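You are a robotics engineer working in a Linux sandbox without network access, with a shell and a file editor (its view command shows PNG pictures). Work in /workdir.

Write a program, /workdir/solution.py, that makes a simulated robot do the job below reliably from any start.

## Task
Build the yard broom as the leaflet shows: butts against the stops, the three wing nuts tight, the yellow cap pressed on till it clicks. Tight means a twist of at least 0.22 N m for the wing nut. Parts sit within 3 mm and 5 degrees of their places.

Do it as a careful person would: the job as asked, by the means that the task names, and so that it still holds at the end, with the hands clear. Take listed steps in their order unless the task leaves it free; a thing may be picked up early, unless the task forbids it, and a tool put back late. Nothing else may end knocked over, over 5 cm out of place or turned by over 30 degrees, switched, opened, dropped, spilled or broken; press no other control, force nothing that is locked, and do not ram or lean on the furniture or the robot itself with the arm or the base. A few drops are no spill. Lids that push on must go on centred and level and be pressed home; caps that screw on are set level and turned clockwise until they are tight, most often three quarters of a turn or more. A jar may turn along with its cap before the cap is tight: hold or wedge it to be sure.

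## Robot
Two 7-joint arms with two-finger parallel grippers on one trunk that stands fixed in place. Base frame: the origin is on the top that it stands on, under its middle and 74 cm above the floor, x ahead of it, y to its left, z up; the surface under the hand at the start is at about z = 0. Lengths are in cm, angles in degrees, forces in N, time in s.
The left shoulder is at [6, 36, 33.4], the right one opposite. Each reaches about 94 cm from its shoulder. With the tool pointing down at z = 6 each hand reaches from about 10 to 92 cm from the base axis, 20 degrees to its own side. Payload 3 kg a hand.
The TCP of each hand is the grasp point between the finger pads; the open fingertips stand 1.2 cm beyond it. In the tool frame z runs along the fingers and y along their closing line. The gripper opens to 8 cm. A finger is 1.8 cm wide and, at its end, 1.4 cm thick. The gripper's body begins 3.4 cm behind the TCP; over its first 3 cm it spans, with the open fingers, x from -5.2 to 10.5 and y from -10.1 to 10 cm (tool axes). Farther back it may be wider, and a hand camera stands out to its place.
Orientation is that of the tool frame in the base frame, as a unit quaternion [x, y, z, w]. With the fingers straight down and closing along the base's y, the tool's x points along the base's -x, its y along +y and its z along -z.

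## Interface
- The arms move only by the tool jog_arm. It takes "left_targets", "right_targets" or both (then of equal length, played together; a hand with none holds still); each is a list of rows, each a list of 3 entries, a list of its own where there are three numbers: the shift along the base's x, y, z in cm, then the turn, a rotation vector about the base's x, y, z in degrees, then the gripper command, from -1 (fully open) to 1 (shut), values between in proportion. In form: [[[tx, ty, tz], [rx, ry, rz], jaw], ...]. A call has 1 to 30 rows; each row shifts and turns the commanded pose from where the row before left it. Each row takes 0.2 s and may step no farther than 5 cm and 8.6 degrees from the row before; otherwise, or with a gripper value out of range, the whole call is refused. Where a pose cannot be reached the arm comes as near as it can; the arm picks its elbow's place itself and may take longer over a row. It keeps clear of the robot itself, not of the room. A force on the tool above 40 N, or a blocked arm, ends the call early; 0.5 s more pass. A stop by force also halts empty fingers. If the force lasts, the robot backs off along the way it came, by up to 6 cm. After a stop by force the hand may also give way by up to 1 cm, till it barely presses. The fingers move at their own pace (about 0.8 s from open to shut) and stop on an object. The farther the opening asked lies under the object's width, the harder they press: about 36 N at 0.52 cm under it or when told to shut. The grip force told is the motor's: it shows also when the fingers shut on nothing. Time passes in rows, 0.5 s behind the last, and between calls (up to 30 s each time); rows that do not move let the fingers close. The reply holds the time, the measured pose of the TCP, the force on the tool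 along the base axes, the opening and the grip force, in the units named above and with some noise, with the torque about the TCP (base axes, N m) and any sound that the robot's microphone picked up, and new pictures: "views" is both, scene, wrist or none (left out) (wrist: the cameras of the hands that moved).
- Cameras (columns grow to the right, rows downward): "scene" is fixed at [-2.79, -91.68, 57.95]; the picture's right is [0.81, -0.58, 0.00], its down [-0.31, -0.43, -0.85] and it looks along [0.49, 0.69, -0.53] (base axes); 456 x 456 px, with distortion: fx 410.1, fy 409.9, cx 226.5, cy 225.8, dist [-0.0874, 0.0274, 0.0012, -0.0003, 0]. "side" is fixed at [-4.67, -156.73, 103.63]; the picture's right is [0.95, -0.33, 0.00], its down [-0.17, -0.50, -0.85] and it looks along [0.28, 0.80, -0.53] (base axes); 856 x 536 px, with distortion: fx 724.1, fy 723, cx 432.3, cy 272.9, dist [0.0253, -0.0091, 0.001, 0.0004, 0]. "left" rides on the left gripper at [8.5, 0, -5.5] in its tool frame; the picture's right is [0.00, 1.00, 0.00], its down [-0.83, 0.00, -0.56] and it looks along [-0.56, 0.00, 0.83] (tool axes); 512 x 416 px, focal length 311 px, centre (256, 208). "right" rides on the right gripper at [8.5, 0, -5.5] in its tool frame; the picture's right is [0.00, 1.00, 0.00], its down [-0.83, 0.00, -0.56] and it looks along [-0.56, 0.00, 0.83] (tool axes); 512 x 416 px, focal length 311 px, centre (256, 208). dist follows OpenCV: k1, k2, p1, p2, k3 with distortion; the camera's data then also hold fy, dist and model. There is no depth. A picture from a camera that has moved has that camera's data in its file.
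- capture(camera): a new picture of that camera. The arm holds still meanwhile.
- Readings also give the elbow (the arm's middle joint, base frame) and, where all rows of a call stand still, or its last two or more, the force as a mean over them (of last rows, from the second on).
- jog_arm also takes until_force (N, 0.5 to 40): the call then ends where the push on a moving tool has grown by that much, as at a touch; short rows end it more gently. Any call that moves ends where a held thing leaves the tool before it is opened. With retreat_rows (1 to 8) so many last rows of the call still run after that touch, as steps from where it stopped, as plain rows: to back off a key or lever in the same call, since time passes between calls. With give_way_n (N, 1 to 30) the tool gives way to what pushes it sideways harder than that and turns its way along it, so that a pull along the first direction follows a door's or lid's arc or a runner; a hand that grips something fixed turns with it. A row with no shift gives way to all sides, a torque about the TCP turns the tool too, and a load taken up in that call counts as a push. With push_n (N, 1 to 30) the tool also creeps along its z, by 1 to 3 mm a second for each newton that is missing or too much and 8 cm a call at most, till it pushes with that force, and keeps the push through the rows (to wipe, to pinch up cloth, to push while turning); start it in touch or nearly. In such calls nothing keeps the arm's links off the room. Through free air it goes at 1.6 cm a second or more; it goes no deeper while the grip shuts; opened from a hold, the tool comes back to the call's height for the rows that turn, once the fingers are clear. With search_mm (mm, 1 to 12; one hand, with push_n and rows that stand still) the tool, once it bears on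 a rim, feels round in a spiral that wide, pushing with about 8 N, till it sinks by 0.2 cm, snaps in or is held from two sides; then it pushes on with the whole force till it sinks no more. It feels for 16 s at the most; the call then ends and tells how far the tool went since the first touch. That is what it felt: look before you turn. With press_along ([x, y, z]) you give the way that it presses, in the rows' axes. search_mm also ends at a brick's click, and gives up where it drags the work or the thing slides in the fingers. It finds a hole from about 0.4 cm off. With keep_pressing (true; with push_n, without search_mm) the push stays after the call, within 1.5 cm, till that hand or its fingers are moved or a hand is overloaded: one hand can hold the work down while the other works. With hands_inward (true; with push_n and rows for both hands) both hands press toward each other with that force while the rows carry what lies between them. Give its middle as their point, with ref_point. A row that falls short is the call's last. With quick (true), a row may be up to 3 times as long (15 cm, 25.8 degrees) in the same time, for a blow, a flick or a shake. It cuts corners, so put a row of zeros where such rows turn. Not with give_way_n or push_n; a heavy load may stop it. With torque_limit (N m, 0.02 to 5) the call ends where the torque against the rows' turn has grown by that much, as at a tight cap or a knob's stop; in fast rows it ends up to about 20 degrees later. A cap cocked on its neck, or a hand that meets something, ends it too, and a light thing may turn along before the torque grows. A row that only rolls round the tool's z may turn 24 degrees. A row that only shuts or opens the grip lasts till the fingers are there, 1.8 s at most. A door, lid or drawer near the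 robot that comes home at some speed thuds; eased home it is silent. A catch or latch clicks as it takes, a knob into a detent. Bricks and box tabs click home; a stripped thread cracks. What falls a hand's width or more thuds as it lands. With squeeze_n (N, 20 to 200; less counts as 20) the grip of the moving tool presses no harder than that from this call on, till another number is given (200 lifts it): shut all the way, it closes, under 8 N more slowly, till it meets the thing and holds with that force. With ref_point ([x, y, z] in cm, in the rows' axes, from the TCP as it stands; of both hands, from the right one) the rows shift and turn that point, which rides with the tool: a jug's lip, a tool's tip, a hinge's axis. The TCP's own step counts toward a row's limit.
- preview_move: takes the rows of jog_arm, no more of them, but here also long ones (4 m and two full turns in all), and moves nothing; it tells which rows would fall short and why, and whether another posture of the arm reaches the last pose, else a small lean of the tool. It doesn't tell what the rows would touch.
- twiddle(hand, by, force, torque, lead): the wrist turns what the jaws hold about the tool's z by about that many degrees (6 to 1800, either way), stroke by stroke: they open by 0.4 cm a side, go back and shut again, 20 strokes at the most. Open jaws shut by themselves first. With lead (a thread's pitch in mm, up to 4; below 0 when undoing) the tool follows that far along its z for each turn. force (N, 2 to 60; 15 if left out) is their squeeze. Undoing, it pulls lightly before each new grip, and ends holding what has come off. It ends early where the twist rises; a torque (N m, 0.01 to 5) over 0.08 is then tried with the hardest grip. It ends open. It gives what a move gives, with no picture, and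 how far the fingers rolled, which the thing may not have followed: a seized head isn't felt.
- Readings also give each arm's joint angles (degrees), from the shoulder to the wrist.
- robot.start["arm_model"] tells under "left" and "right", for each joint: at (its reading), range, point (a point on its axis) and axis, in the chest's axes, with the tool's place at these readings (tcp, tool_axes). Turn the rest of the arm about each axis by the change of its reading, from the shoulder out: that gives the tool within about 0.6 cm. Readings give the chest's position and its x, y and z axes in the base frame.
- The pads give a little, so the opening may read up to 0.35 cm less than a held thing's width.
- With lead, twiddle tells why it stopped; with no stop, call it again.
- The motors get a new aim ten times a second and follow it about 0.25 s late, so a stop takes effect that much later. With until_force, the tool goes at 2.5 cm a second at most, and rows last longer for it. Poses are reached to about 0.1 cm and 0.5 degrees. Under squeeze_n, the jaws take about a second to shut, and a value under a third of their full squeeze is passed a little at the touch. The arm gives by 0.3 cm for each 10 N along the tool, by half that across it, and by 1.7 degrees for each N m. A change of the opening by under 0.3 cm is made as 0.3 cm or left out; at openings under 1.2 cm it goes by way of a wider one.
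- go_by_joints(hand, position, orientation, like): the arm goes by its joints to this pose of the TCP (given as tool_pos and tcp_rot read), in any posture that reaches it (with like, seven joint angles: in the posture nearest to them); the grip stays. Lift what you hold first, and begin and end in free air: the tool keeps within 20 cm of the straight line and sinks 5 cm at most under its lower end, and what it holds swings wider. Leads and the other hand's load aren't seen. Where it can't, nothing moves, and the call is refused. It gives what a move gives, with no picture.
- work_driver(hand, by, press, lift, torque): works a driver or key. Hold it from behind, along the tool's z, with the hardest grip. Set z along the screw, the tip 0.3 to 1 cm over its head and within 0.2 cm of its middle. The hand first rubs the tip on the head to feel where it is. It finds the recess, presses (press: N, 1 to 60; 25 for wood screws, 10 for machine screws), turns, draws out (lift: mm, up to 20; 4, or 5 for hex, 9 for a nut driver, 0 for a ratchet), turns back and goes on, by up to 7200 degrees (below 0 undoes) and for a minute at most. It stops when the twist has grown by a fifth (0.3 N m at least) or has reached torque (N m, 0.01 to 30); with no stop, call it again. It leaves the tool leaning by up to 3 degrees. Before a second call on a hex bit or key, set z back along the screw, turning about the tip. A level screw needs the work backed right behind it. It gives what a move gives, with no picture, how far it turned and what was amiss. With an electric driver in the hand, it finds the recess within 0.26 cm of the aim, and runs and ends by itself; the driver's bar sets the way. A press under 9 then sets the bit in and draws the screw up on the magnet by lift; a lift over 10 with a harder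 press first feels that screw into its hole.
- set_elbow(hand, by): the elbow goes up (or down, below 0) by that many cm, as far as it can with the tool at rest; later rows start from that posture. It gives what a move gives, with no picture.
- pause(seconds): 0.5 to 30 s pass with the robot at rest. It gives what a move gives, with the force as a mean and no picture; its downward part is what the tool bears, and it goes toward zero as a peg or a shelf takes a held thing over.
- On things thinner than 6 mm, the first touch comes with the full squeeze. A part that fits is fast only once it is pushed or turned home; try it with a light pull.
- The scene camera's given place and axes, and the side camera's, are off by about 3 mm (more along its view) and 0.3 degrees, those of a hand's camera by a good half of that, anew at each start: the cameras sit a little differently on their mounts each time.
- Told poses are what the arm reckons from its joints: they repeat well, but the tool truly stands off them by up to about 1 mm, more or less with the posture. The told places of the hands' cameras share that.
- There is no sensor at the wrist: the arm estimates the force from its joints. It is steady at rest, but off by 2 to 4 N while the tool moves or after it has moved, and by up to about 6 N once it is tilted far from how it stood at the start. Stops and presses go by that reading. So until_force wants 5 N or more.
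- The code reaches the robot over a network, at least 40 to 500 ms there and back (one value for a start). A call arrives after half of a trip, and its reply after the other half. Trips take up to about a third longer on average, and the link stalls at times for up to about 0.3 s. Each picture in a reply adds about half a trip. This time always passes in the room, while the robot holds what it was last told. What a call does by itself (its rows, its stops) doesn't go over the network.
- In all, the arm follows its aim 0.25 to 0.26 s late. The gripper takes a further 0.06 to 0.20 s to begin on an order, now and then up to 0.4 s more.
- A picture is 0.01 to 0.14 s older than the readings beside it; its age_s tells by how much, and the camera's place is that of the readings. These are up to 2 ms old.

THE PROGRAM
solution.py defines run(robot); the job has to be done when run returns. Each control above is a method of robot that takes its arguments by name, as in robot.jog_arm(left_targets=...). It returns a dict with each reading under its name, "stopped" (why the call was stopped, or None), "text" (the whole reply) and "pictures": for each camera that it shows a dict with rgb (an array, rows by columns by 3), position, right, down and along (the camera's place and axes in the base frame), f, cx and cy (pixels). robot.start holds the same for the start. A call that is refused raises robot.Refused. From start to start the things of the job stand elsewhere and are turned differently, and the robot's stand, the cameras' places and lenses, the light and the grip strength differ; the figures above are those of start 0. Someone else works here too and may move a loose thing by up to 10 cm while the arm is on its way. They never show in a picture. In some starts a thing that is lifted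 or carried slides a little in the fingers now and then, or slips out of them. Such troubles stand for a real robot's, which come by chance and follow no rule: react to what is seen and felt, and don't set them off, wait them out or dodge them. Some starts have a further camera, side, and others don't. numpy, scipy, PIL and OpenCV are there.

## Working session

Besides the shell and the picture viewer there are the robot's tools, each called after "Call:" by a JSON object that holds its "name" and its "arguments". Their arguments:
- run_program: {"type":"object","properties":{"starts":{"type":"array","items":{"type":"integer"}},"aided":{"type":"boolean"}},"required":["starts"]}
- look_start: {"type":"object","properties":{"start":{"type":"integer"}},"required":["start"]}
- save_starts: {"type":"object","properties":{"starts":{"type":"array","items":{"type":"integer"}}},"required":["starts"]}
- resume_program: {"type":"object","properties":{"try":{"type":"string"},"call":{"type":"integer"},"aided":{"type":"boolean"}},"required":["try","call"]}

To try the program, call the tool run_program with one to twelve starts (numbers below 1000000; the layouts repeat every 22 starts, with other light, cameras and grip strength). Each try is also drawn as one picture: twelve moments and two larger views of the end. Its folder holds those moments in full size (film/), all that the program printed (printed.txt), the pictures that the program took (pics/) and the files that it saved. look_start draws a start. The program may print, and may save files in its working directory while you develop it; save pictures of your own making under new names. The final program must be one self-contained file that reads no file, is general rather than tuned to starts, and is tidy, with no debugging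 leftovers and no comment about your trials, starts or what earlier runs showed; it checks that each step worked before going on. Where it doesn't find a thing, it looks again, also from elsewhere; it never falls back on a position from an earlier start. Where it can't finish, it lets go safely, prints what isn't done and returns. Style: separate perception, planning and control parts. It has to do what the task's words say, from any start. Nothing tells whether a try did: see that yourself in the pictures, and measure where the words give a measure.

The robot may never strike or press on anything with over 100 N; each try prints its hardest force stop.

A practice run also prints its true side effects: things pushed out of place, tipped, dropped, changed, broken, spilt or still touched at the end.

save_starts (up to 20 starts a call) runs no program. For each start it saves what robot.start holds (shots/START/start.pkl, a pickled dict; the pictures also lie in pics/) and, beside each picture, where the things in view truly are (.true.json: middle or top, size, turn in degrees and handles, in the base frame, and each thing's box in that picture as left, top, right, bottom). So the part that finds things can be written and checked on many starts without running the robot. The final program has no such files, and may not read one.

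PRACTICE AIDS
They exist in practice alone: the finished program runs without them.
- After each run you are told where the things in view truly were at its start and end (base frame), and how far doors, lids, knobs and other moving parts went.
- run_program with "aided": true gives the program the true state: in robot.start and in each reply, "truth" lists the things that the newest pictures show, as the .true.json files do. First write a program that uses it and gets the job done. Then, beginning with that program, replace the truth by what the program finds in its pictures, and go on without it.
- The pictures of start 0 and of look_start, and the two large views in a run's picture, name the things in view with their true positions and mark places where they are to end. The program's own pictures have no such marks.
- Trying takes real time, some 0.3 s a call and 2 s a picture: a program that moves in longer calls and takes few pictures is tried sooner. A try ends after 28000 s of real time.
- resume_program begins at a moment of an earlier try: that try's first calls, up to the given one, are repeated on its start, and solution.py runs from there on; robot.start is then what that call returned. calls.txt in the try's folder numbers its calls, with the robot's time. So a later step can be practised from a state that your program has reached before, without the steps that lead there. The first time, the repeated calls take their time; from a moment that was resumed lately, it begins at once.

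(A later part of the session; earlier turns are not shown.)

```bash
cd /workdir && sed -n 295,725p src/p40*
```

```text
                     yaw == 0 and 12 < x < 17, max(x - 5, 0) * (yaw == 0 and x < 17))
               for x, width in ((16, 2.1), (13.5, 2.0), (22, 2.3), (28, 2.6), (7.5, 1.8), (3, 1.8)) for yaw in (0, 180)]
    return upright + [grasp for x, radius in ((1.2, 0.9), (4, 0.9), (25, 1.23), (29, 1.33))
                      for grasp in leaning(x, 0.1 - radius, (-32, -18, 18, 32), 2 * radius, 2 * radius + 1.3, abs(x - 17) / 2)]


def handle_grasps(pose):
    return [Grasp(tool_pose((x, 0, FINGERTIP - 0.9), yaw), 2 * radius, 4.0, abs(x - 15) / 4, yaw == 0 and x < 12, 3.0)
            for x, radius in ((10.8, HANDLE_RADIUS), (16, HANDLE_RADIUS), (23, SPIGOT_RADIUS)) for yaw in (0, 180)]


def washer_grasps(pose):
    """Across any diameter of a washer that lies level, across the level one of a washer that leans."""
    if is_level(pose):
        on_rest = abs(pose.p[2] - WASHERS_ON_TRAY[0][2]) < 0.15
        tips = -WASHER_THICK - 0.1 if on_rest else 0.12 - WASHER_THICK
        return [Grasp(tool_pose((0, 0, tips + FINGERTIP), yaw, pitch), 2 * WASHER_RADIUS, 3.4,
                      abs(pitch) / 2 + (yaw % 180 > 0), True, -6.0, pitch, not on_rest)
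                for yaw in range(0, 360, 180 if on_rest else 30) for pitch in (0, -14)]
    downhill = heading(pose.R[:, 2])
    return [Grasp(pose.inv() @ tool_pose(pose.p + aside * level(downhill) + (FINGERTIP - 0.35) * EZ, downhill + yaw),
                  2 * WASHER_RADIUS, 3.4, 4 * aside) for aside in (0.0, 0.35, 0.65) for yaw in (0, 180)]


def grip_grasps(pose):
    """A standing grip is laid on its side where that can be done."""
    width = 2 * GRIP_RADIUS
    if not is_upright(pose, 0):
        return [Grasp(tool_pose((x, 0, FINGERTIP - 1.1), yaw), width, 4.6, abs(x - 6) / 2, yaw == 0 and x == 6)
                for x in (6.0, 2.5, 9.5) for yaw in (0, 180)]
    return [Grasp(pose.inv() @ tool_pose(pose(x * EX), yaw, pitch), width, 5.0, cost, put=put)
            for x, pitch, put, cost in ((9.0, 40, -48, 0), (9.0, -55, 28, 1), (9.0, 26, -48, 2), (9.6, 0, 0, LAST_RESORT))
            for yaw in range(0, 360, 15)]


def cap_grasps(pose):
    width = 2 * CAP_RADIUS
    if not is_upright(pose, 0):
        return [Grasp(tool_pose((1.3, 0, FINGERTIP - 1.05), yaw), width, 4.2, 0, yaw == 0) for yaw in (0, 180)]
    return [Grasp(pose.inv() @ tool_pose(pose.p + (lowest_corner(pitch) + 0.2) * EZ, yaw, pitch), width, 4.2, cost, put=put)
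            for pitch, put, cost in ((-45, 28, 0), (28, -45, 0), (0, 0, LAST_RESORT)) for yaw in range(0, 360, 15)]


def nut_grasps(pose):
    """An upright nut is taken by its boss, a lying one by its wing tips, so as to be stood up.

    One that is hemmed in is taken higher up: by its wings, or by the ends of its boss.
    """
    if is_upright(pose, 2):
        return (leaning(0, 0.15, [0], 2 * BOSS_RADIUS, 2.8, 0, True, -6.0)
                + leaning(0, BOSS_HEIGHT + 0.1, (0, -15, 15), 2 * WING_HALF, 1.6, LAST_RESORT))
    thread, floor = heading(pose.R[:, 2]), pose.p[2] - BOSS_RADIUS

    def grasp(along, tips, yaw, pitch, *more, put):
        spot = pose(along * EZ) * (1, 1, 0) + (floor + tips + lowest_corner(pitch)) * EZ
        return Grasp(pose.inv() @ tool_pose(spot, thread + yaw, pitch), *more, put=put)

    span = 3.4 * np.hypot(*pose.R[:2, 0])
    return ([grasp(1.45 + 0.012 * abs(pitch), 0.08, yaw, pitch, span, 4.6, cost, put=put) for yaw, pitch, put, cost in
             ((180, 20, -48, 0), (0, -40, 28, 0), (180, 0, 0, LAST_RESORT), (0, 0, 0, LAST_RESORT))]
            + [grasp(1.45, 0.08, yaw + askew, 0, span, 4.6, LAST_RESORT + 10, put=0) for yaw in (0, 180) for askew in (-18, 18)]
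            + [grasp(0.8, 0.1, yaw, pitch, 1.6, 3.0, LAST_RESORT + 4 + abs(pitch) / 6, put=pitch)
               for yaw in (90, -90) for pitch in (0, -18, 18)]
            + [grasp(BOSS_HEIGHT / 2, 0.92, yaw, pitch, BOSS_HEIGHT, 2.2, LAST_RESORT + 14 + abs(pitch) / 6, put=pitch)
               for yaw in (90, -90) for pitch in (0, -12, 12)])


def is_level(pose):
    return pose.R[2, 2] > np.cos(np.radians(5.0))


def rests_level(height):
    """A function that tells how a thing comes to rest on the table when let go at a pose."""
    return lambda pose: Pose.flat(*pose.p[:2], height, pose.yaw)


def bundle_rest(pose):
    return rests_level(0.0)(pose) @ BUNDLE_REST


def tube_rest(radius):
    return lambda pose: standing(pose.p * (1, 1, 0)) if is_upright(pose, 0) else rests_level(radius)(pose)


def nut_rest(pose):
    if is_upright(pose, 2):
        return rests_level(0.0)(pose)
    return lying_nut(pose(0.95 * EZ) * (1, 1, 0) + BOSS_RADIUS * EZ, heading(pose.R[:, 2]))


def rod(start, end, radius):
    return Solid((start + 0.6 * radius, 0, 0), (end - 0.6 * radius, 0, 0), radius)


def plate(top):
    return [Solid((-7.4, -12, 0), (1.5, 12, top)), Solid((1.5, -8.5, 0), (4.5, 8.5, top)),
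            Solid((4.5, -4.5, 0), (7.4, 4.5, top))]


def slot(number):
    """Where a bundle lies in the shell: the grooves fan out from a point on the handle's side."""
    return (Pose.flat(FAN_CENTRE, 0, SHELL_FLOOR + BUTT_RADIUS, 180 + (number - 3.5) * FAN_STEP)
            @ Pose(STOP_RADIUS * EX))


def on_studs():
    """Where washer and nut meet on each stud."""
    return [Pose.flat(*stud[:2], 3.5, yaw) for stud in STUDS for yaw in range(0, 180, 30)]


def along_handle(kind):
    """How far from the handle's thick end the mouth of the grip or the cap sits when it is home."""
    return kind.seats[0].p[0] - HANDLE.seats[0].p[0]


def on_handle(x):
    return [Pose((STUDS[2][0] - HANDLE_HOLE + x, 0, 1.65))]


SHELL = Kind("shell", plate(SHELL_FLOOR)
             + [Solid((-7.4, -10, 0), (0.8, 10, STOP_TOP)), Solid((1.2, -1.7, 0), (7.2, 1.7, 1.9))]
             + [Solid(stud + STUD_RADIUS * EZ, stud + (STUD_TOP - STUD_RADIUS) * EZ, STUD_RADIUS) for stud in STUDS],
             shell_shape, find_shells, shell_grasps, rests_level(0), [Pose()])
BUNDLE = Kind("bundle", [rod(0, 9.5, BUTT_RADIUS), rod(9, 21, 1.12), rod(20, BUNDLE_LENGTH, 1.4)],
              bundle_shape, find_bundles, bundle_grasps, bundle_rest, [slot(number) for number in range(8)])
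BAR = Kind("clamp bar", [Solid((-1.3, -11.8, -BAR_THICK), (1.3, 11.8, 0))], bar_shape, find_bars, bar_grasps,
           rests_level(BAR_THICK), [Pose.flat(KNOB_X, 0, 2.7, yaw) for yaw in (0, 180)])
HANDLE = Kind("handle", [rod(0, HANDLE_STEP, HANDLE_RADIUS), rod(HANDLE_STEP - 1, HANDLE_LENGTH, SPIGOT_RADIUS)],
              handle_shape, find_handles, handle_grasps, rests_level(HANDLE_RADIUS), on_handle(0))
COVER = Kind("cover", plate(COVER_THICK) + [Solid((KNOB_X - 1, -5.9, 0), (KNOB_X + 1, 5.9, KNOB_TOP))],
             cover_shape, find_covers, cover_grasps, rests_level(0), [Pose(2.8 * EZ)])
WASHER = Kind("washer", [Solid((-0.9, -0.9, -WASHER_THICK), (0.9, 0.9, 0))],
              washer_shape, fit_washer, washer_grasps, rests_level(WASHER_THICK), on_studs())
NUT = Kind("wing nut", [Solid((-0.6, -0.6, 0), (0.6, 0.6, BOSS_HEIGHT)), Solid((-1.5, 0, 1.0), (1.5, 0, 1.7), 0.2)],
           nut_shape, fit_nut, nut_grasps, nut_rest, on_studs())
GRIP = Kind("grip", [rod(0, GRIP_LENGTH, GRIP_RADIUS)], grip_shape, find_grips, grip_grasps,
            tube_rest(GRIP_RADIUS), on_handle(HANDLE_STEP))
CAP = Kind("cap", [Solid((0.7, -0.7, -0.7), (1.6, 0.7, 0.7), 0.7), rod(2.3, CAP_LENGTH, 0.9)],
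           cap_shape, find_caps, cap_grasps, tube_rest(CAP_RADIUS), on_handle(HANDLE_LENGTH - CAP_DEPTH))
TRAY = Kind("tray", [Solid((-4.8, -13.5, 0), (4.8, 13.5, TRAY_TOP - 0.1))]
            + [Solid((0.9, y - 0.5, 0), (5.0, y + 0.5, 2.0)) for y in (-7, 7)]
            + [Solid((x - 1.5, y - 0.35, 0), (x + 1.5, y + 0.35, 1.7)) for x, y, _ in WASHERS_ON_TRAY],
            tray_shape, find_trays)
LEAFLET = Kind("leaflet", [Solid((0, -LEAFLET_HALF, -16), (32, LEAFLET_HALF, 0), 0.3)])
OTHER_WORK = Kind("other work", [Solid((12, -100, 0), (100, -2, 5)), Solid((31, -100, 0), (100, 0, 30))])
WALL = Kind("wall", [Solid((0, -200, 0), (20, 200, 150))])
ARM_BASE = Kind("robot", [Solid((0, 0, 0), (0, 0, 45), 9.0), Solid((-16, -6.5, 0), (-3, 6.5, 1), 3.0)])
POLE = Kind("pole", [Solid((-4, 0, 0), (0, 0, 60), 5.5)])
# The room that the broom takes, and that which the hands need round and over it.
HEAD_ROOM = Kind("head", plate(3.5) + [Solid(stud + (-1.4, -1.4, 0), stud + (1.4, 1.4, 5.6)) for stud in STUDS])
FAN_ROOM = Kind("fan", [Solid((x - 7, -half, 0), (x, half, 3)) for x, half in zip(range(-7, -35, -7), (11, 12, 13, 14.3))])
LANE_ROOM = Kind("lane", [Solid((7, -2.7, 0), (15, 2.7, 3)), Solid((15, -1.3, 0), (35, 1.3, 3))])
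TAIL_ROOM = Kind("tail", [Solid((21, -3.0, 0), (47, 3.0, 3))])
HAND_ROOM = Kind("hands", [Solid((-19, -20, 6), (6, 20, 25)), Solid((6, -10, 6), (48, 10, 25))])
SMALL_PARTS = (WASHER, NUT)
# The leaflet's steps: what is fitted, how many of it, and the room that must be free for it.
STEPS = [(SHELL, 1, HEAD_ROOM), (BUNDLE, 8, FAN_ROOM), (BAR, 1, HEAD_ROOM), (HANDLE, 1, LANE_ROOM), (COVER, 1, HEAD_ROOM),
         (WASHER, 3, HEAD_ROOM), (NUT, 3, TAIL_ROOM), (GRIP, 1, TAIL_ROOM), (CAP, 1, TAIL_ROOM)]


def fit_again(kind, pose, floor, view):
    """The fit of a thing that was last known to be at this pose. A thing that looks the same when turned keeps its axes."""
    middle = pose(middle_of(kind))
    if kind in SMALL_PARTS:
        fit = kind.find(middle, floor, [view])
        if kind is WASHER:
            return fit._replace(pose=Pose(fit.pose.p, swing(pose.R[:, 2], fit.pose.R[:, 2]) @ pose.R))
        return fit if fit.pose.R[:, 0] @ pose.R[:, 0] > 0 else fit._replace(pose=half_turned(fit.pose))
    slack = RAISED if lowest(moved(pose, balls(kind.solids))) > 0.3 else ON_TABLE
    fit = fit_pose(kind.shape, pose, [view], slack, (14, 9, 6, 4, 3, 2, 1.5), Pose(middle))
    return on_its_tie(fit, [view]) if kind is BUNDLE else fit


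def lies_at(kind, pose, place):
    """Whether a thing at this pose has gone into a place in the broom. A bundle may yet be short of its stop."""
    points = np.zeros(3) if kind in SMALL_PARTS else corners(kind.solids[0]._replace(pad=0.0))
    off = np.abs(place.inv()(pose(points)) - points - (kind is BUNDLE) * 1.8 * EX)
    return is_level(pose) and np.all(off < ((2.2, 0.6, 0.6) if kind is BUNDLE else (0.6, 0.6, 0.9)))


def survey_tour(left, right, shift):
    """Rows of hand, x, y, pitch and roll that lead from the hands' first y over the whole table."""
    return [(0, 50, max(left, 25), 0, 0),
            (1, 58 + shift, right - 6, -25, 0), (1, 30 + abs(shift), right - 6, -30, 0),
            (0, 46, max(left + 10, 27), -10, 0),
            (1, 30 + abs(shift), right + 16, -30, 0), (1, 58 + shift, right + 16, -25, 0),
            (1, 45, min(right, -25), -10, 0),
            (0, 60 + shift, left - 6, -25, 0), (0, 32 + abs(shift), left - 6, -30, 0),
            (0, 36 + abs(shift), left + 10, -30, 12), (0, 62 + shift, left + 10, -25, 12)]


class Workshop:
    """What is known of the table, and the plans that follow from it."""

    def __init__(self, arms):
        self.arms = arms
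        self.parts = []
        self.fixtures = [Thing(ARM_BASE, Pose(arm.shoulder * (1, 1, 0))) for arm in arms]
        self.fixtures += [Thing(POLE, Pose()), Thing(WALL, Pose((87.5, 0, 0)))]
        self.site = None
        self.barriers, self.refused, self.caution, self.dragging = {}, [], CAUTION, False

    def furnish(self, tray, leaflet, wall, tips):
        """Note the fixtures. The table beyond the bundles' tips is left to the other work."""
        self.parts = []
        self.fixtures[4:] = [Thing(TRAY, tray), Thing(LEAFLET, leaflet @ Pose(R=turn(-LEAFLET_LEAN * EY))),
                             Thing(WALL, Pose.flat(0, wall, 0, 90)), Thing(OTHER_WORK, Pose((tips - 3.5) * EY))]
        for arm, other in zip(self.arms, self.arms[::-1]):
            arm.wall = wall
            arm.parking = self.parking_stance(arm)
            self.barriers[other] = arm.barrier(arm.parking)

    def all(self, kind):
        return [thing for thing in self.parts + self.fixtures if thing.kind is kind]

    def loose(self, kind):
        return [thing for thing in self.all(kind) if not thing.seat]

    def fitted(self, kind):
        return [thing for thing in self.all(kind) if thing.seat]

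    def one(self, kind):
        return self.all(kind)[0]

    def head(self):
        """The part by which the broom's place is seen."""
        return (self.fitted(COVER) or self.all(SHELL))[0]

    def free_seats(self, kind):
        return [seat for seat in kind.seats
                if all(np.linalg.norm((seat.p - thing.seat.p)[:2]) > 1.0 for thing in self.fitted(kind))]

    def team(self):
        """The arm that works at the handle's end, and the one that works at the head meanwhile."""
        first = int(np.argmax(self.team_comforts(self.site.R[None], self.site.p[None])))
        return self.arms[first], self.arms[1 - first]

    def steadying(self, kind):
        """The arm and the grasp that keep the broom still, by the end of its handle or by the cover's knob."""
        arm, fixed = self.team()[kind is COVER], Obstacles(self.fixtures)
        grasps = (cover_grasps(self.site) if kind is COVER else
                  [Grasp(tool_pose((x, 0, FINGERTIP - 0.65), yaw), 2 * SPIGOT_RADIUS, 3.6) for x in (29, 26, 23) for yaw in (180, 0)])
        for grasp in grasps:
            if self.allows(arm, self.site @ kind.seats[0] @ grasp.tool, grasp.opening, fixed):
                return arm, grasp._replace(peek=0.0)
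        self.refused.clear()
        raise Trouble(f"the broom cannot be held by its {kind.name}")

    def seat_at(self, kind, pose):
        """The free seat, if any, into which a thing at this pose has fallen when its turn had come."""
        earlier = STEPS[:[step[0] for step in STEPS].index(kind)]
        if kind in (SHELL, GRIP, CAP) or any(self.loose(step[0]) for step in earlier):
            return None
        return next((seat for seat in self.free_seats(kind) if lies_at(kind, pose, self.site @ seat)), None)

    def turners(self, seat):
        """The arms that can give a nut in this seat half a turn at a stroke, the one with most ease first."""
        fixed, spot = Obstacles(self.fixtures), self.site(seat.p + NUT_GRIP * EZ)
        arms = [arm for arm in self.arms if all(self.allows(arm, tool_pose(spot, arm.mid_yaw(spot) + yaw), WING_CLEARANCE, fixed)
                                                for yaw in range(-90, 91, 30))]
        return sorted(arms, key=lambda arm: -min(arm.comfort(spot), 5.0))

    def team_comforts(self, axes, origins):
        """Per arm at the handle's end and per pose of the shell: how well within reach the work of both arms lies."""
        ends = [np.min([arm.comfort(axes @ (x * EX) + origins) for x in (27, 34, 41)], axis=0) + 1.5 for arm in self.arms]
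        heads = [np.min([arm.comfort(axes @ stud + origins) for stud in STUDS], axis=0) + 1.0 for arm in self.arms]
        return np.minimum(ends, heads[::-1])

    def obstacles(self, *but, also=()):
        return Obstacles([thing for thing in [*self.parts, *self.fixtures, *also] if thing not in but])

    def rooms(self, kind):
        """The rooms that the broom comes to fill before a thing of this kind is fitted.

        Till the shell is in place, bundles may lie where the fan will be.
        """
        last = 0 if kind is BUNDLE and self.loose(SHELL) else [step[0] for step in STEPS].index(kind)
        return [Thing(room, self.site) for room in {room.name: room for _, _, room in STEPS[:last + 1]}.values()]

    def set_site(self, pose):
        """The shell is to lie here, or lies here with all that is fitted to it."""
        self.site = pose
        for thing in self.parts:
            if thing.seat:
                thing.pose = pose @ thing.seat

    def correct(self, thing, pose):
        """A part of the broom has been seen at this pose; from now on it moves with the broom from there."""
        thing.pose, thing.seat = pose, self.site.inv() @ pose

    def floor(self, spot):
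        """The height of what a small thing at this spot would lie on."""
        plates = ((self.one(TRAY), rectangle(*TRAY_HALF), TRAY_TOP), (self.one(COVER), OUTLINE, COVER_THICK))
        tops = [thing.pose.p[2] + top for thing, outline, top in plates if within(outline, thing.pose.inv()(spot))]
        if self.fitted(BUNDLE) and Obstacles(self.fitted(BUNDLE)).clearances(np.array([spot]))[0] < 0.5:
            tops.append(2.5)
        return max(tops, default=0.0)

    def floors(self, spot):
        """The heights on which a small thing near this spot may lie. A nut may have fallen on its stud."""
        on_stud = self.fitted(WASHER) and np.linalg.norm((self.site(STUDS) - spot)[:, :2], axis=1).min() < 1.5
        return {self.floor(spot + 1.5 * level(yaw)) for yaw in range(0, 360, 45)} | ({THREAD_START} if on_stud else set())

    def vacant(self, points):
        """Which of these points lie on no known thing but the tray."""
        leaflet = self.one(LEAFLET)
        local = leaflet.pose.inv()(points * (1, 1, 0))
        known = Obstacles([t for t in self.parts + self.fixtures if not t.lost and t.kind not in (TRAY, LEAFLET)])
        return (known.clearances(points) > 0.7) & ((local[:, 0] < -0.5) | (np.abs(local[:, 1]) > LEAFLET_HALF + 2))

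    def is_new(self, kind, pose):
        """Whether a thing at this pose is none of those of its kind whose places are known."""
        places = [(other.middle, other.pose.p) for other in self.all(kind) if not other.lost]
        if kind is BUNDLE:
            return all(np.linalg.norm(np.cross(np.subtract(ends, pose.p), pose.R[:, 0]), axis=1).max() > 1.2
                       or np.linalg.norm(ends[1] - pose.p) > 6.0 for ends in places)
        return all(np.linalg.norm((middle - pose(middle_of(kind)))[:2]) > 1.3 for middle, _ in places)

    def in_the_way(self, body, margin):
        return Obstacles([thing for thing in self.parts if not thing.seat]).near(body, margin)

    def site_costs(self, axes, origins):
        """Per pose of the shell: how strained the arms are there, and how much must go by way of the table."""
        def comfort(point):
            return np.array([arm.comfort(axes @ point + origins) for arm in self.arms])

        knob, fan = KNOB_X * EX, [slot(number)(15 * EX) for number in (0, 7)]
        errands = [(self.one(BAR).middle, knob, 3.0), (self.one(COVER).pose(knob), knob, 1.5),
                   (self.one(HANDLE).pose(11 * EX), 12 * EX, 0.5)]
        errands += [(bundle.pose(15 * EX), np.mean(fan, axis=0), 0.7) for bundle in self.all(BUNDLE)]
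        errands += [(washer.middle, stud, 0.7) for washer in self.all(WASHER) for stud in STUDS]
        costs = sum(cost * np.all(np.minimum(comfort(place), [[arm.comfort(source)] for arm in self.arms]) < 0.5, axis=0)
                    for source, place, cost in errands)
        alone = np.min([comfort(place).max(0) for place in (*fan, *STUDS, 12 * EX)], axis=0)
        together = self.team_comforts(axes, origins).max(0)
        return costs - 2 * np.minimum(alone, 3) - np.minimum(together, 3) + 50 * (np.minimum(alone, together) < 0)

    def roomy_sites(self):
        """The axes and origins of the shell's poses at which the broom and the hands keep clear of the fixtures."""
        fixed, axes, origins = Obstacles(self.fixtures), [], []
        spots = GRID[(GRID[:, 0] > 20) & (GRID[:, 0] < 64) & (GRID[:, 1] % 2 == 0)]
        rooms = [(fixed.clearances(GRID, z), balls([solid._replace(high=(*solid.high[:2], solid.low[2]))
                                                    for room in kinds for solid in room.solids], 3.0))
                 for z, kinds in ((1.0, (TAIL_ROOM, LANE_ROOM, FAN_ROOM, HEAD_ROOM)), (7.0, (HAND_ROOM,)))]
        for yaw in range(2, 360, 4):
            free = spots
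            for clearances, body in rooms:
                for points in np.array_split(moved(Pose.flat(0, 0, 0, yaw), body), 8):
                    free = free[np.all(clearances[grid_cells(free[:, None] + points[:, :2])] > 0.9, axis=1)]
            axes += [turn(yaw * EZ)] * len(free)
            origins += [(*spot, 0.0) for spot in free]
        return np.reshape(axes, (-1, 3, 3)), np.reshape(origins, (-1, 3))

    def likely_sites(self, count):
        """Poses for the shell, well apart, that leave room for the broom; each with its cost, best first."""
        axes, origins = self.roomy_sites()
        costs = self.site_costs(axes, origins)
        loose = Obstacles([thing for thing in self.parts if thing.kind is not SHELL])
        head, rest = balls(HEAD_ROOM.solids, 2.5), balls(FAN_ROOM.solids + LANE_ROOM.solids + TAIL_ROOM.solids, 2.5)
        found = []
        for number in np.argsort(costs)[:min(1500, np.sum(costs < 40))]:
            pose = Pose(origins[number], axes[number])
            cost = sum(2.0 if thing.kind is BUNDLE else 1.0 for thing in loose.near(moved(pose, head), 1.0))
            found.append((costs[number] + cost + 0.3 * len(loose.near(moved(pose, rest), 0.5)), pose))
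        sites = []
        for cost, pose in sorted(found, key=lambda site: site[0]):
            if all(np.linalg.norm(pose(STUDS) - other(STUDS), axis=1).max() > 4.0 for _, other in sites):
                sites.append((cost, pose))
        return sites[:count]

    def rehearse(self, site):
        """Play the whole job through in thought; tell how much has to go by way of the table."""
        shop, cost = copy.copy(self), 0.0
        shop.parts, shop.site = [copy.copy(thing) for thing in self.parts], site
        if not all([shop.steadying(HANDLE), shop.steadying(COVER), *(shop.team()[1] in shop.turners(s) for s in NUT.seats[::6])]):
            raise Trouble("the nuts are out of reach")
        for _ in range(MOST_MOVES):
            way = shop.next_move()
            if way is None:
                return cost
            way.thing.seat = way.seat
            way.thing.pose = way.target if way.seat else way.thing.kind.rest(way.target)
            cost += 0 if way.seat else 8.0 if way.grasp.opening == 0 else 3.0 if way.thing.kind in (WASHER, BAR) else 0.6
            if cost > 45:
                break
            log('   ', way.thing.kind.name, way.arm.side, 'IN' if way.seat else way.thing.middle[:2])
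        raise Trouble("the plan leads nowhere")

    def choose_site(self):
        """The best of the first few likely sites at which the whole job can be done."""
        workable = []
        for cost, site in self.likely_sites(12):
            try:
                workable.append((cost + self.rehearse(site), site))
                log('site', fp(site), round(cost, 1), round(workable[-1][0], 1))
            except Trouble as trouble:
                log('site', fp(site), round(cost, 1), trouble)
                continue
            if len(workable) == 3:
                break
        if not workable:
            raise Trouble("there is no room to build the broom")
        self.site = min(workable, key=lambda choice: choice[0])[1]

    def parking_stance(self, arm):
        """High up and drawn in, turned away from the other arm, as far as the wall lets hand and elbow."""
        walls, pinch = Obstacles(self.all(WALL)), np.clip(27 - arm.wall + arm.shoulder[1], 0, 10)
        for yaw in np.sign(arm.shoulder[1]) * np.arange(50, -31, -10):
            stance = np.r_[arm.shoulder[:2] + (32 + pinch) * level(yaw)[:2], 42 - 0.6 * pinch, yaw, 0, 0]
            if not walls.near(moved(stance_pose(stance), gripper_balls(8.0)), 6.0):
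                break
        return stance

    def allows(self, arm, tool, opening, obstacles, peek=0.0):
        """Whether the arm can come down to this tool pose from above."""
        if tool.R[2, 2] > -0.3 or np.linalg.norm((tool.p - arm.shoulder)[:2]) > 90:
            return False
        stance, hand = arm.stance(tool), gripper_balls(round(opening, 1))
        body, above = moved(tool, hand), [backed(stance, HOVER), backed(stance, HOVER, peek)]
        way = np.array([stance, raised(stance, LIFT), *above])
        return (lowest(body) > -0.05 and arm.ease(way) > 0 and not obstacles.near(body, 0.1)
                and not any(other is arm and np.all(np.abs(stance - failed) < (2, 2, 10, 12, 5, 5)) for other, failed in self.refused)
                and not obstacles.arm_gaps(arm, way).any() and arm.passes(way, self.barriers[arm], self.caution)
                and not any(obstacles.near(moved(stance_pose(up), hand), 0.9) for up in above))

    def picks(self, thing, pose, exact=False, without=(), also=(), under=np.inf):
        """The arms and grasps, under a cost, by which a thing at this pose can be taken, were some things gone or others there."""
        obstacles = self.obstacles(thing, *without, also=also)
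        askew = thing.kind not in (GRIP, CAP) and not is_level(pose) or thing.kind in (GRIP, CAP) and abs(pose.R[2, 0]) > 0.09
        if exact and askew or obstacles.pin(moved(pose, balls(thing.kind.solids))):
            return []
```

```bash
cd /workdir && grep -n "TROUBLE\|^NEXT\|^stock\|^site\|^END" runs/040_start40/log.txt | cut -c1-190 | tail -75
```

```text
56:stock handle (21.97,26.41,1.21 y-0.1 t0.0,0.0)
57:stock cover (54.87,72.48,0.01 y-88.5 t0.0,0.0)
58:stock grip (24.03,20.66,-0.00 y0.0 t90.0,0.0)
59:stock cap (52.62,22.54,1.40 y-133.1 t0.0,0.0)
60:stock wing nut (61.60,46.84,0.70 y-44.4 t0.3,89.7)
61:stock wing nut (46.69,33.54,0.80 y0.8 t0.0,0.0)
62:stock wing nut (58.21,35.66,0.70 y8.0 t-0.9,89.1)
63:stock robot (6.01,35.99,0.00 y0.0 t0.0,0.0)
64:stock robot (6.01,-36.01,0.00 y0.0 t0.0,0.0)
65:stock pole (0.00,0.00,0.00 y0.0 t0.0,0.0)
66:stock wall (87.50,0.00,0.00 y0.0 t0.0,0.0)
67:stock tray (49.08,45.51,-0.00 y0.4 t0.0,0.0)
68:stock leaflet (65.79,34.54,0.00 y2.3 t58.0,0.0)
69:stock wall (0.00,92.47,0.00 y90.0 t0.0,0.0)
70:stock other work (-0.00,-21.19,-0.00 y0.0 t0.0,0.0)
108:site (39.00,16.00,0.00 y90.0 t0.0,0.0) 2.8 13.0
141:site (38.00,26.00,0.00 y86.0 t0.0,0.0) 4.0 13.6
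149:site (43.00,18.00,0.00 y102.0 t0.0,0.0) 4.8 the handle cannot be moved
187:site (41.00,22.00,0.00 y94.0 t0.0,0.0) 5.0 15.2
190:NEXT grip left aside [  24.03   20.66    9.   -210.     40.      0.  ] [ 32.47  68.47   1.83  45.   -48.    -0.  ] (26.11,62.11,1.52 y45.0 t2.0,-30.0)
209:NEXT bundle left aside [ 50.71   0.57   1.77 -90.22   1.     0.  ] [ 54.    -0.25   2.08 -90.22  -0.     0.  ] (54.06,15.75,1.48 y-90.2 t0.0,0.0)
226:NEXT bundle left aside [ 30.84   1.88   1.78 -92.77   1.    -0.  ] [ 37.99  67.75   2.08 -92.77  -0.     0.  ] (38.76,83.73,1.48 y-92.8 t0.0,0.0)
244:NEXT bundle left aside [ 45.9    0.56   1.78 -90.33   1.     0.01] [  23.87   71.78    2.08 -120.33   -0.      0.  ] (31.95,85.59,1.48 y-120.3 t0.0,0.0)
262:NEXT bundle left aside [ 36.44   1.74   1.78 -89.93   1.    -0.  ] [ 66.07   5.76   2.08 -74.93  -0.     0.  ] (61.90,21.21,1.48 y-74.9 t0.0,0.0)
279:NEXT bundle left aside [ 41.09   0.54   1.77 -90.55   1.     0.01] [36.18 -7.82  2.08 44.45 -0.    0.  ] (24.76,-19.03,1.48 y44.5 t0.0,0.0)
295:NEXT shell left aside [  38.85   40.42    3.61 -107.06   -0.      0.  ] [ 40.76  41.94   3.67 -92.06  -0.     0.  ] (30.01,38.41,0.08 y-92.1 t0.0,0.0)
312:NEXT shell right IN [ 29.9   35.97   2.02 267.29 -10.     0.  ] [ 39.    18.5    2.02  90.   -10.     0.  ] (39.00,16.00,0.00 y90.0 t0.0,0.0)
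314:TROUBLE the right hand has no clear way
347:NEXT shell right IN [ 29.9   35.97   2.11 267.29 -18.     0.  ] [ 39.   18.5   2.1  90.  -18.    0. ] (39.00,16.00,0.00 y90.0 t0.0,0.0)
368:NEXT bundle left aside [  36.09   -7.8     1.78 -135.54   -1.      0.  ] [  66.13   64.22    2.08 -120.54   -0.      0.  ] (58.00,50.44,1.48 y59.5 t0.0,0.0)
388:NEXT bundle left IN [ 54.    -0.26   1.78 -90.59   1.     0.  ] [ 31.72  -0.05   2.09 -96.05  -0.     0.  ] (33.41,15.86,1.49 y-96.1 t0.0,0.0)
412:NEXT bundle right IN [ 21.66   3.39   1.73 269.41   1.     0.01] [ 29.36   2.58   2.1  261.56  -0.     0.  ] (31.34,15.94,1.50 y-98.4 t0.0,0.0)
439:NEXT bundle left IN [ 37.96  67.71   1.78 -92.38   1.     0.  ] [ 34.59  -0.27   2.1  -93.71  -0.     0.  ] (35.63,15.70,1.50 y-93.7 t0.0,0.0)
466:NEXT bundle left IN [  23.9    71.81    1.78 -120.08    1.      0.  ] [ 37.56  -0.6    2.1  -91.33  -0.     0.  ] (37.93,15.40,1.50 y-91.3 t0.0,0.0)
492:NEXT bundle left IN [65.6  64.47  1.78 59.5   1.    0.  ] [ 40.39  -0.59   2.1  -89.05  -0.     0.  ] (40.13,15.41,1.50 y-89.0 t0.0,0.0)
519:NEXT bundle left IN [ 60.19   3.35   1.77 -86.87   1.    -0.  ] [ 43.23  -0.48   2.1  -86.72  -0.     0.  ] (42.31,15.49,1.50 y-86.7 t0.0,0.0)
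543:NEXT bundle left aside [ 66.07   5.8    1.78 -75.09   1.     0.  ] [ 62.06   3.76   2.08 -75.09  -0.     0.  ] (57.95,19.22,1.48 y-75.1 t0.0,0.0)
559:NEXT bundle left IN [ 62.09   3.92   1.78 -75.28   1.     0.  ] [ 46.13  -0.28   2.1  -84.34  -0.     0.  ] (44.56,15.65,1.50 y-84.3 t0.0,0.0)
583:NEXT bundle right aside [ 10.73  11.22   1.74 104.77  -1.    -0.  ] [20.59  2.17  2.08 74.77 -0.    0.  ] (24.14,15.20,1.48 y-105.2 t0.0,0.0)
603:NEXT bundle left IN [  19.97   -0.14    1.78 -105.12    1.      0.  ] [ 48.94   0.07   2.1  -81.95  -0.     0.  ] (46.69,15.91,1.50 y-81.9 t0.0,0.0)
654:NEXT clamp bar left IN [ 52.05  48.49   2.9  -89.46  -0.     0.  ] [35.94 11.3   3.2  -0.42 -0.    0.  ] (38.84,11.28,2.70 y89.6 t0.0,0.0)
688:NEXT handle right IN [32.77 26.39  1.51 -0.1  -0.    0.  ] [39.11 26.97  1.95 89.66 -0.    0.  ] (39.05,16.17,1.65 y89.7 t0.0,0.0)
722:NEXT cover left IN [51.87 76.32  1.96  1.48 -0.    0.  ] [  41.72   11.25    4.75 -180.41   -0.      0.  ] (38.84,15.19,2.80 y89.6 t0.0,0.0)
761:NEXT washer left IN [46.37 46.99  2.8   0.37 -0.    0.  ] [  28.34   11.28    4.4  -120.44   -0.      0.  ] (28.34,11.28,3.50 y-120.4 t0.0,0.0)
796:NEXT washer left IN [46.34 51.99  2.8   0.37 -0.    0.  ] [  49.5    11.17    4.4  -120.36   -0.      0.  ] (49.50,11.17,3.50 y-120.4 t0.0,0.0)
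823:NEXT washer left IN [46.31 56.99  2.8   0.37 -0.    0.  ] [  38.93   19.43    4.4  -120.36   -0.      0.  ] (38.93,19.43,3.50 y-120.4 t0.0,0.0)
851:NEXT wing nut left IN [  46.69   33.54    2.15 -179.16   -0.      0.  ] [ 28.23  11.33   4.85 -90.27  -0.     0.  ] (28.23,11.33,3.50 y89.7 t0.0,0.0)
936:NEXT wing nut left aside [60.59 45.81  1.28 27.59 -0.    0.  ] [59.53 45.72  1.28 12.59 -0.    0.  ] (60.77,46.46,0.70 y-59.4 t0.3,89.7)
943:TROUBLE the wing nut does not lie as it did
968:NEXT wing nut left aside [60.61 45.83  1.28 27.49 -0.    0.  ] [59.53 45.72  1.34 12.49 -0.    0.  ] (60.78,46.46,0.76 y-59.6 t7.5,82.5)
986:NEXT wing nut left aside [59.42 45.58  1.52 32.56 20.   -0.  ] [ 52.39  64.25   2.2   32.56 -48.     0.  ] (52.29,64.18,0.32 y-53.7 t1.6,22.3)
993:TROUBLE the wing nut does not lie as it did
1018:NEXT wing nut left aside [59.35 45.55  1.52 32.32 20.    0.  ] [ 52.39  64.25   2.18  32.32 -48.     0.  ] (52.29,64.18,0.31 y-57.2 t0.2,22.0)
1038:NEXT wing nut left IN [ 52.49  64.26   1.35 -58.6   -0.     0.  ] [  49.42   11.12    4.85 -120.39   -0.      0.  ] (49.42,11.12,3.50 y-120.4 t0.0,0.0)
1102:NEXT wing nut left aside [58.41 34.23  1.28 97.98 -0.    0.  ] [59.46 33.92  1.28  7.98 -0.    0.  ] (60.89,34.12,0.70 y-82.0 t-0.9,89.1)
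1109:TROUBLE the wing nut does not lie as it did
1134:NEXT wing nut left aside [ 58.37  34.28   1.28 102.72  -0.     0.  ] [59.46 33.88  1.3  12.72 -0.    0.  ] (60.88,34.20,0.72 y-77.3 t3.1,86.9)
1138:TROUBLE the wing nut does not lie as it did
1163:NEXT wing nut left aside [ 58.39  34.25   1.28 102.2   -0.     0.  ] [59.46 33.88  1.3  12.2  -0.    0.  ] (60.88,34.19,0.72 y-77.8 t-3.9,86.1)
1167:TROUBLE the wing nut does not lie as it did
1192:NEXT wing nut left aside [ 58.41  34.24   1.3  -75.65  -0.     0.  ] [  57.85   27.47    1.34 -105.65   -0.      0.  ] (58.24,28.87,0.76 y-15.6 t-8.6,81.4)
1196:TROUBLE the wing nut does not lie as it did
1221:NEXT wing nut left aside [ 58.38  34.18   1.29 -76.62  -0.     0.  ] [  57.84   27.47    1.28 -106.62   -0.      0.  ] (58.26,28.86,0.70 y-16.6 t2.0,87.9)
1229:TROUBLE the fingers missed the wing nut
1269:NEXT wing nut right aside [56.81 25.41  1.56 85.45 20.    0.  ] [ 20.04   0.47   2.23  85.45 -48.    -0.  ] (20.03,0.35,0.36 y6.6 t4.7,22.5)
1272:TROUBLE the right hand has no clear way
1302:NEXT wing nut left aside [ 56.83  25.65   1.32 -94.55  -0.     0.  ] [  57.82   25.48    1.39 -109.55   -0.      0.  ] (58.30,26.85,0.81 y-19.8 t12.0,77.9)
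1307:TROUBLE the wing nut is not where it was
1341:NEXT wing nut left aside [ 56.84  25.6    1.23 -95.47  -0.     0.  ] [  57.81   25.48    1.37 -110.47   -0.      0.  ] (58.31,26.84,0.79 y-20.7 t-11.6,78.4)
1345:TROUBLE the wing nut is not where it was
1379:NEXT wing nut left aside [ 56.84  25.61   1.31 -94.83  -0.     0.  ] [  57.81   25.48    1.4  -109.83   -0.      0.  ] (58.31,26.85,0.82 y-20.1 t13.6,76.3)
1383:TROUBLE the wing nut is not where it was
1417:NEXT wing nut left aside [ 56.84  25.59   1.33 -97.86  -0.     0.  ] [ 57.92  27.46   1.4  -97.86  -0.     0.  ] (58.12,28.89,0.82 y-7.5 t-12.5,77.4)
1421:TROUBLE the wing nut is not where it was
1484:END ['1 wing nut to fit', '1 grip to fit', '1 cap to fit', 'wing nuts to tighten'] cpu 176
```

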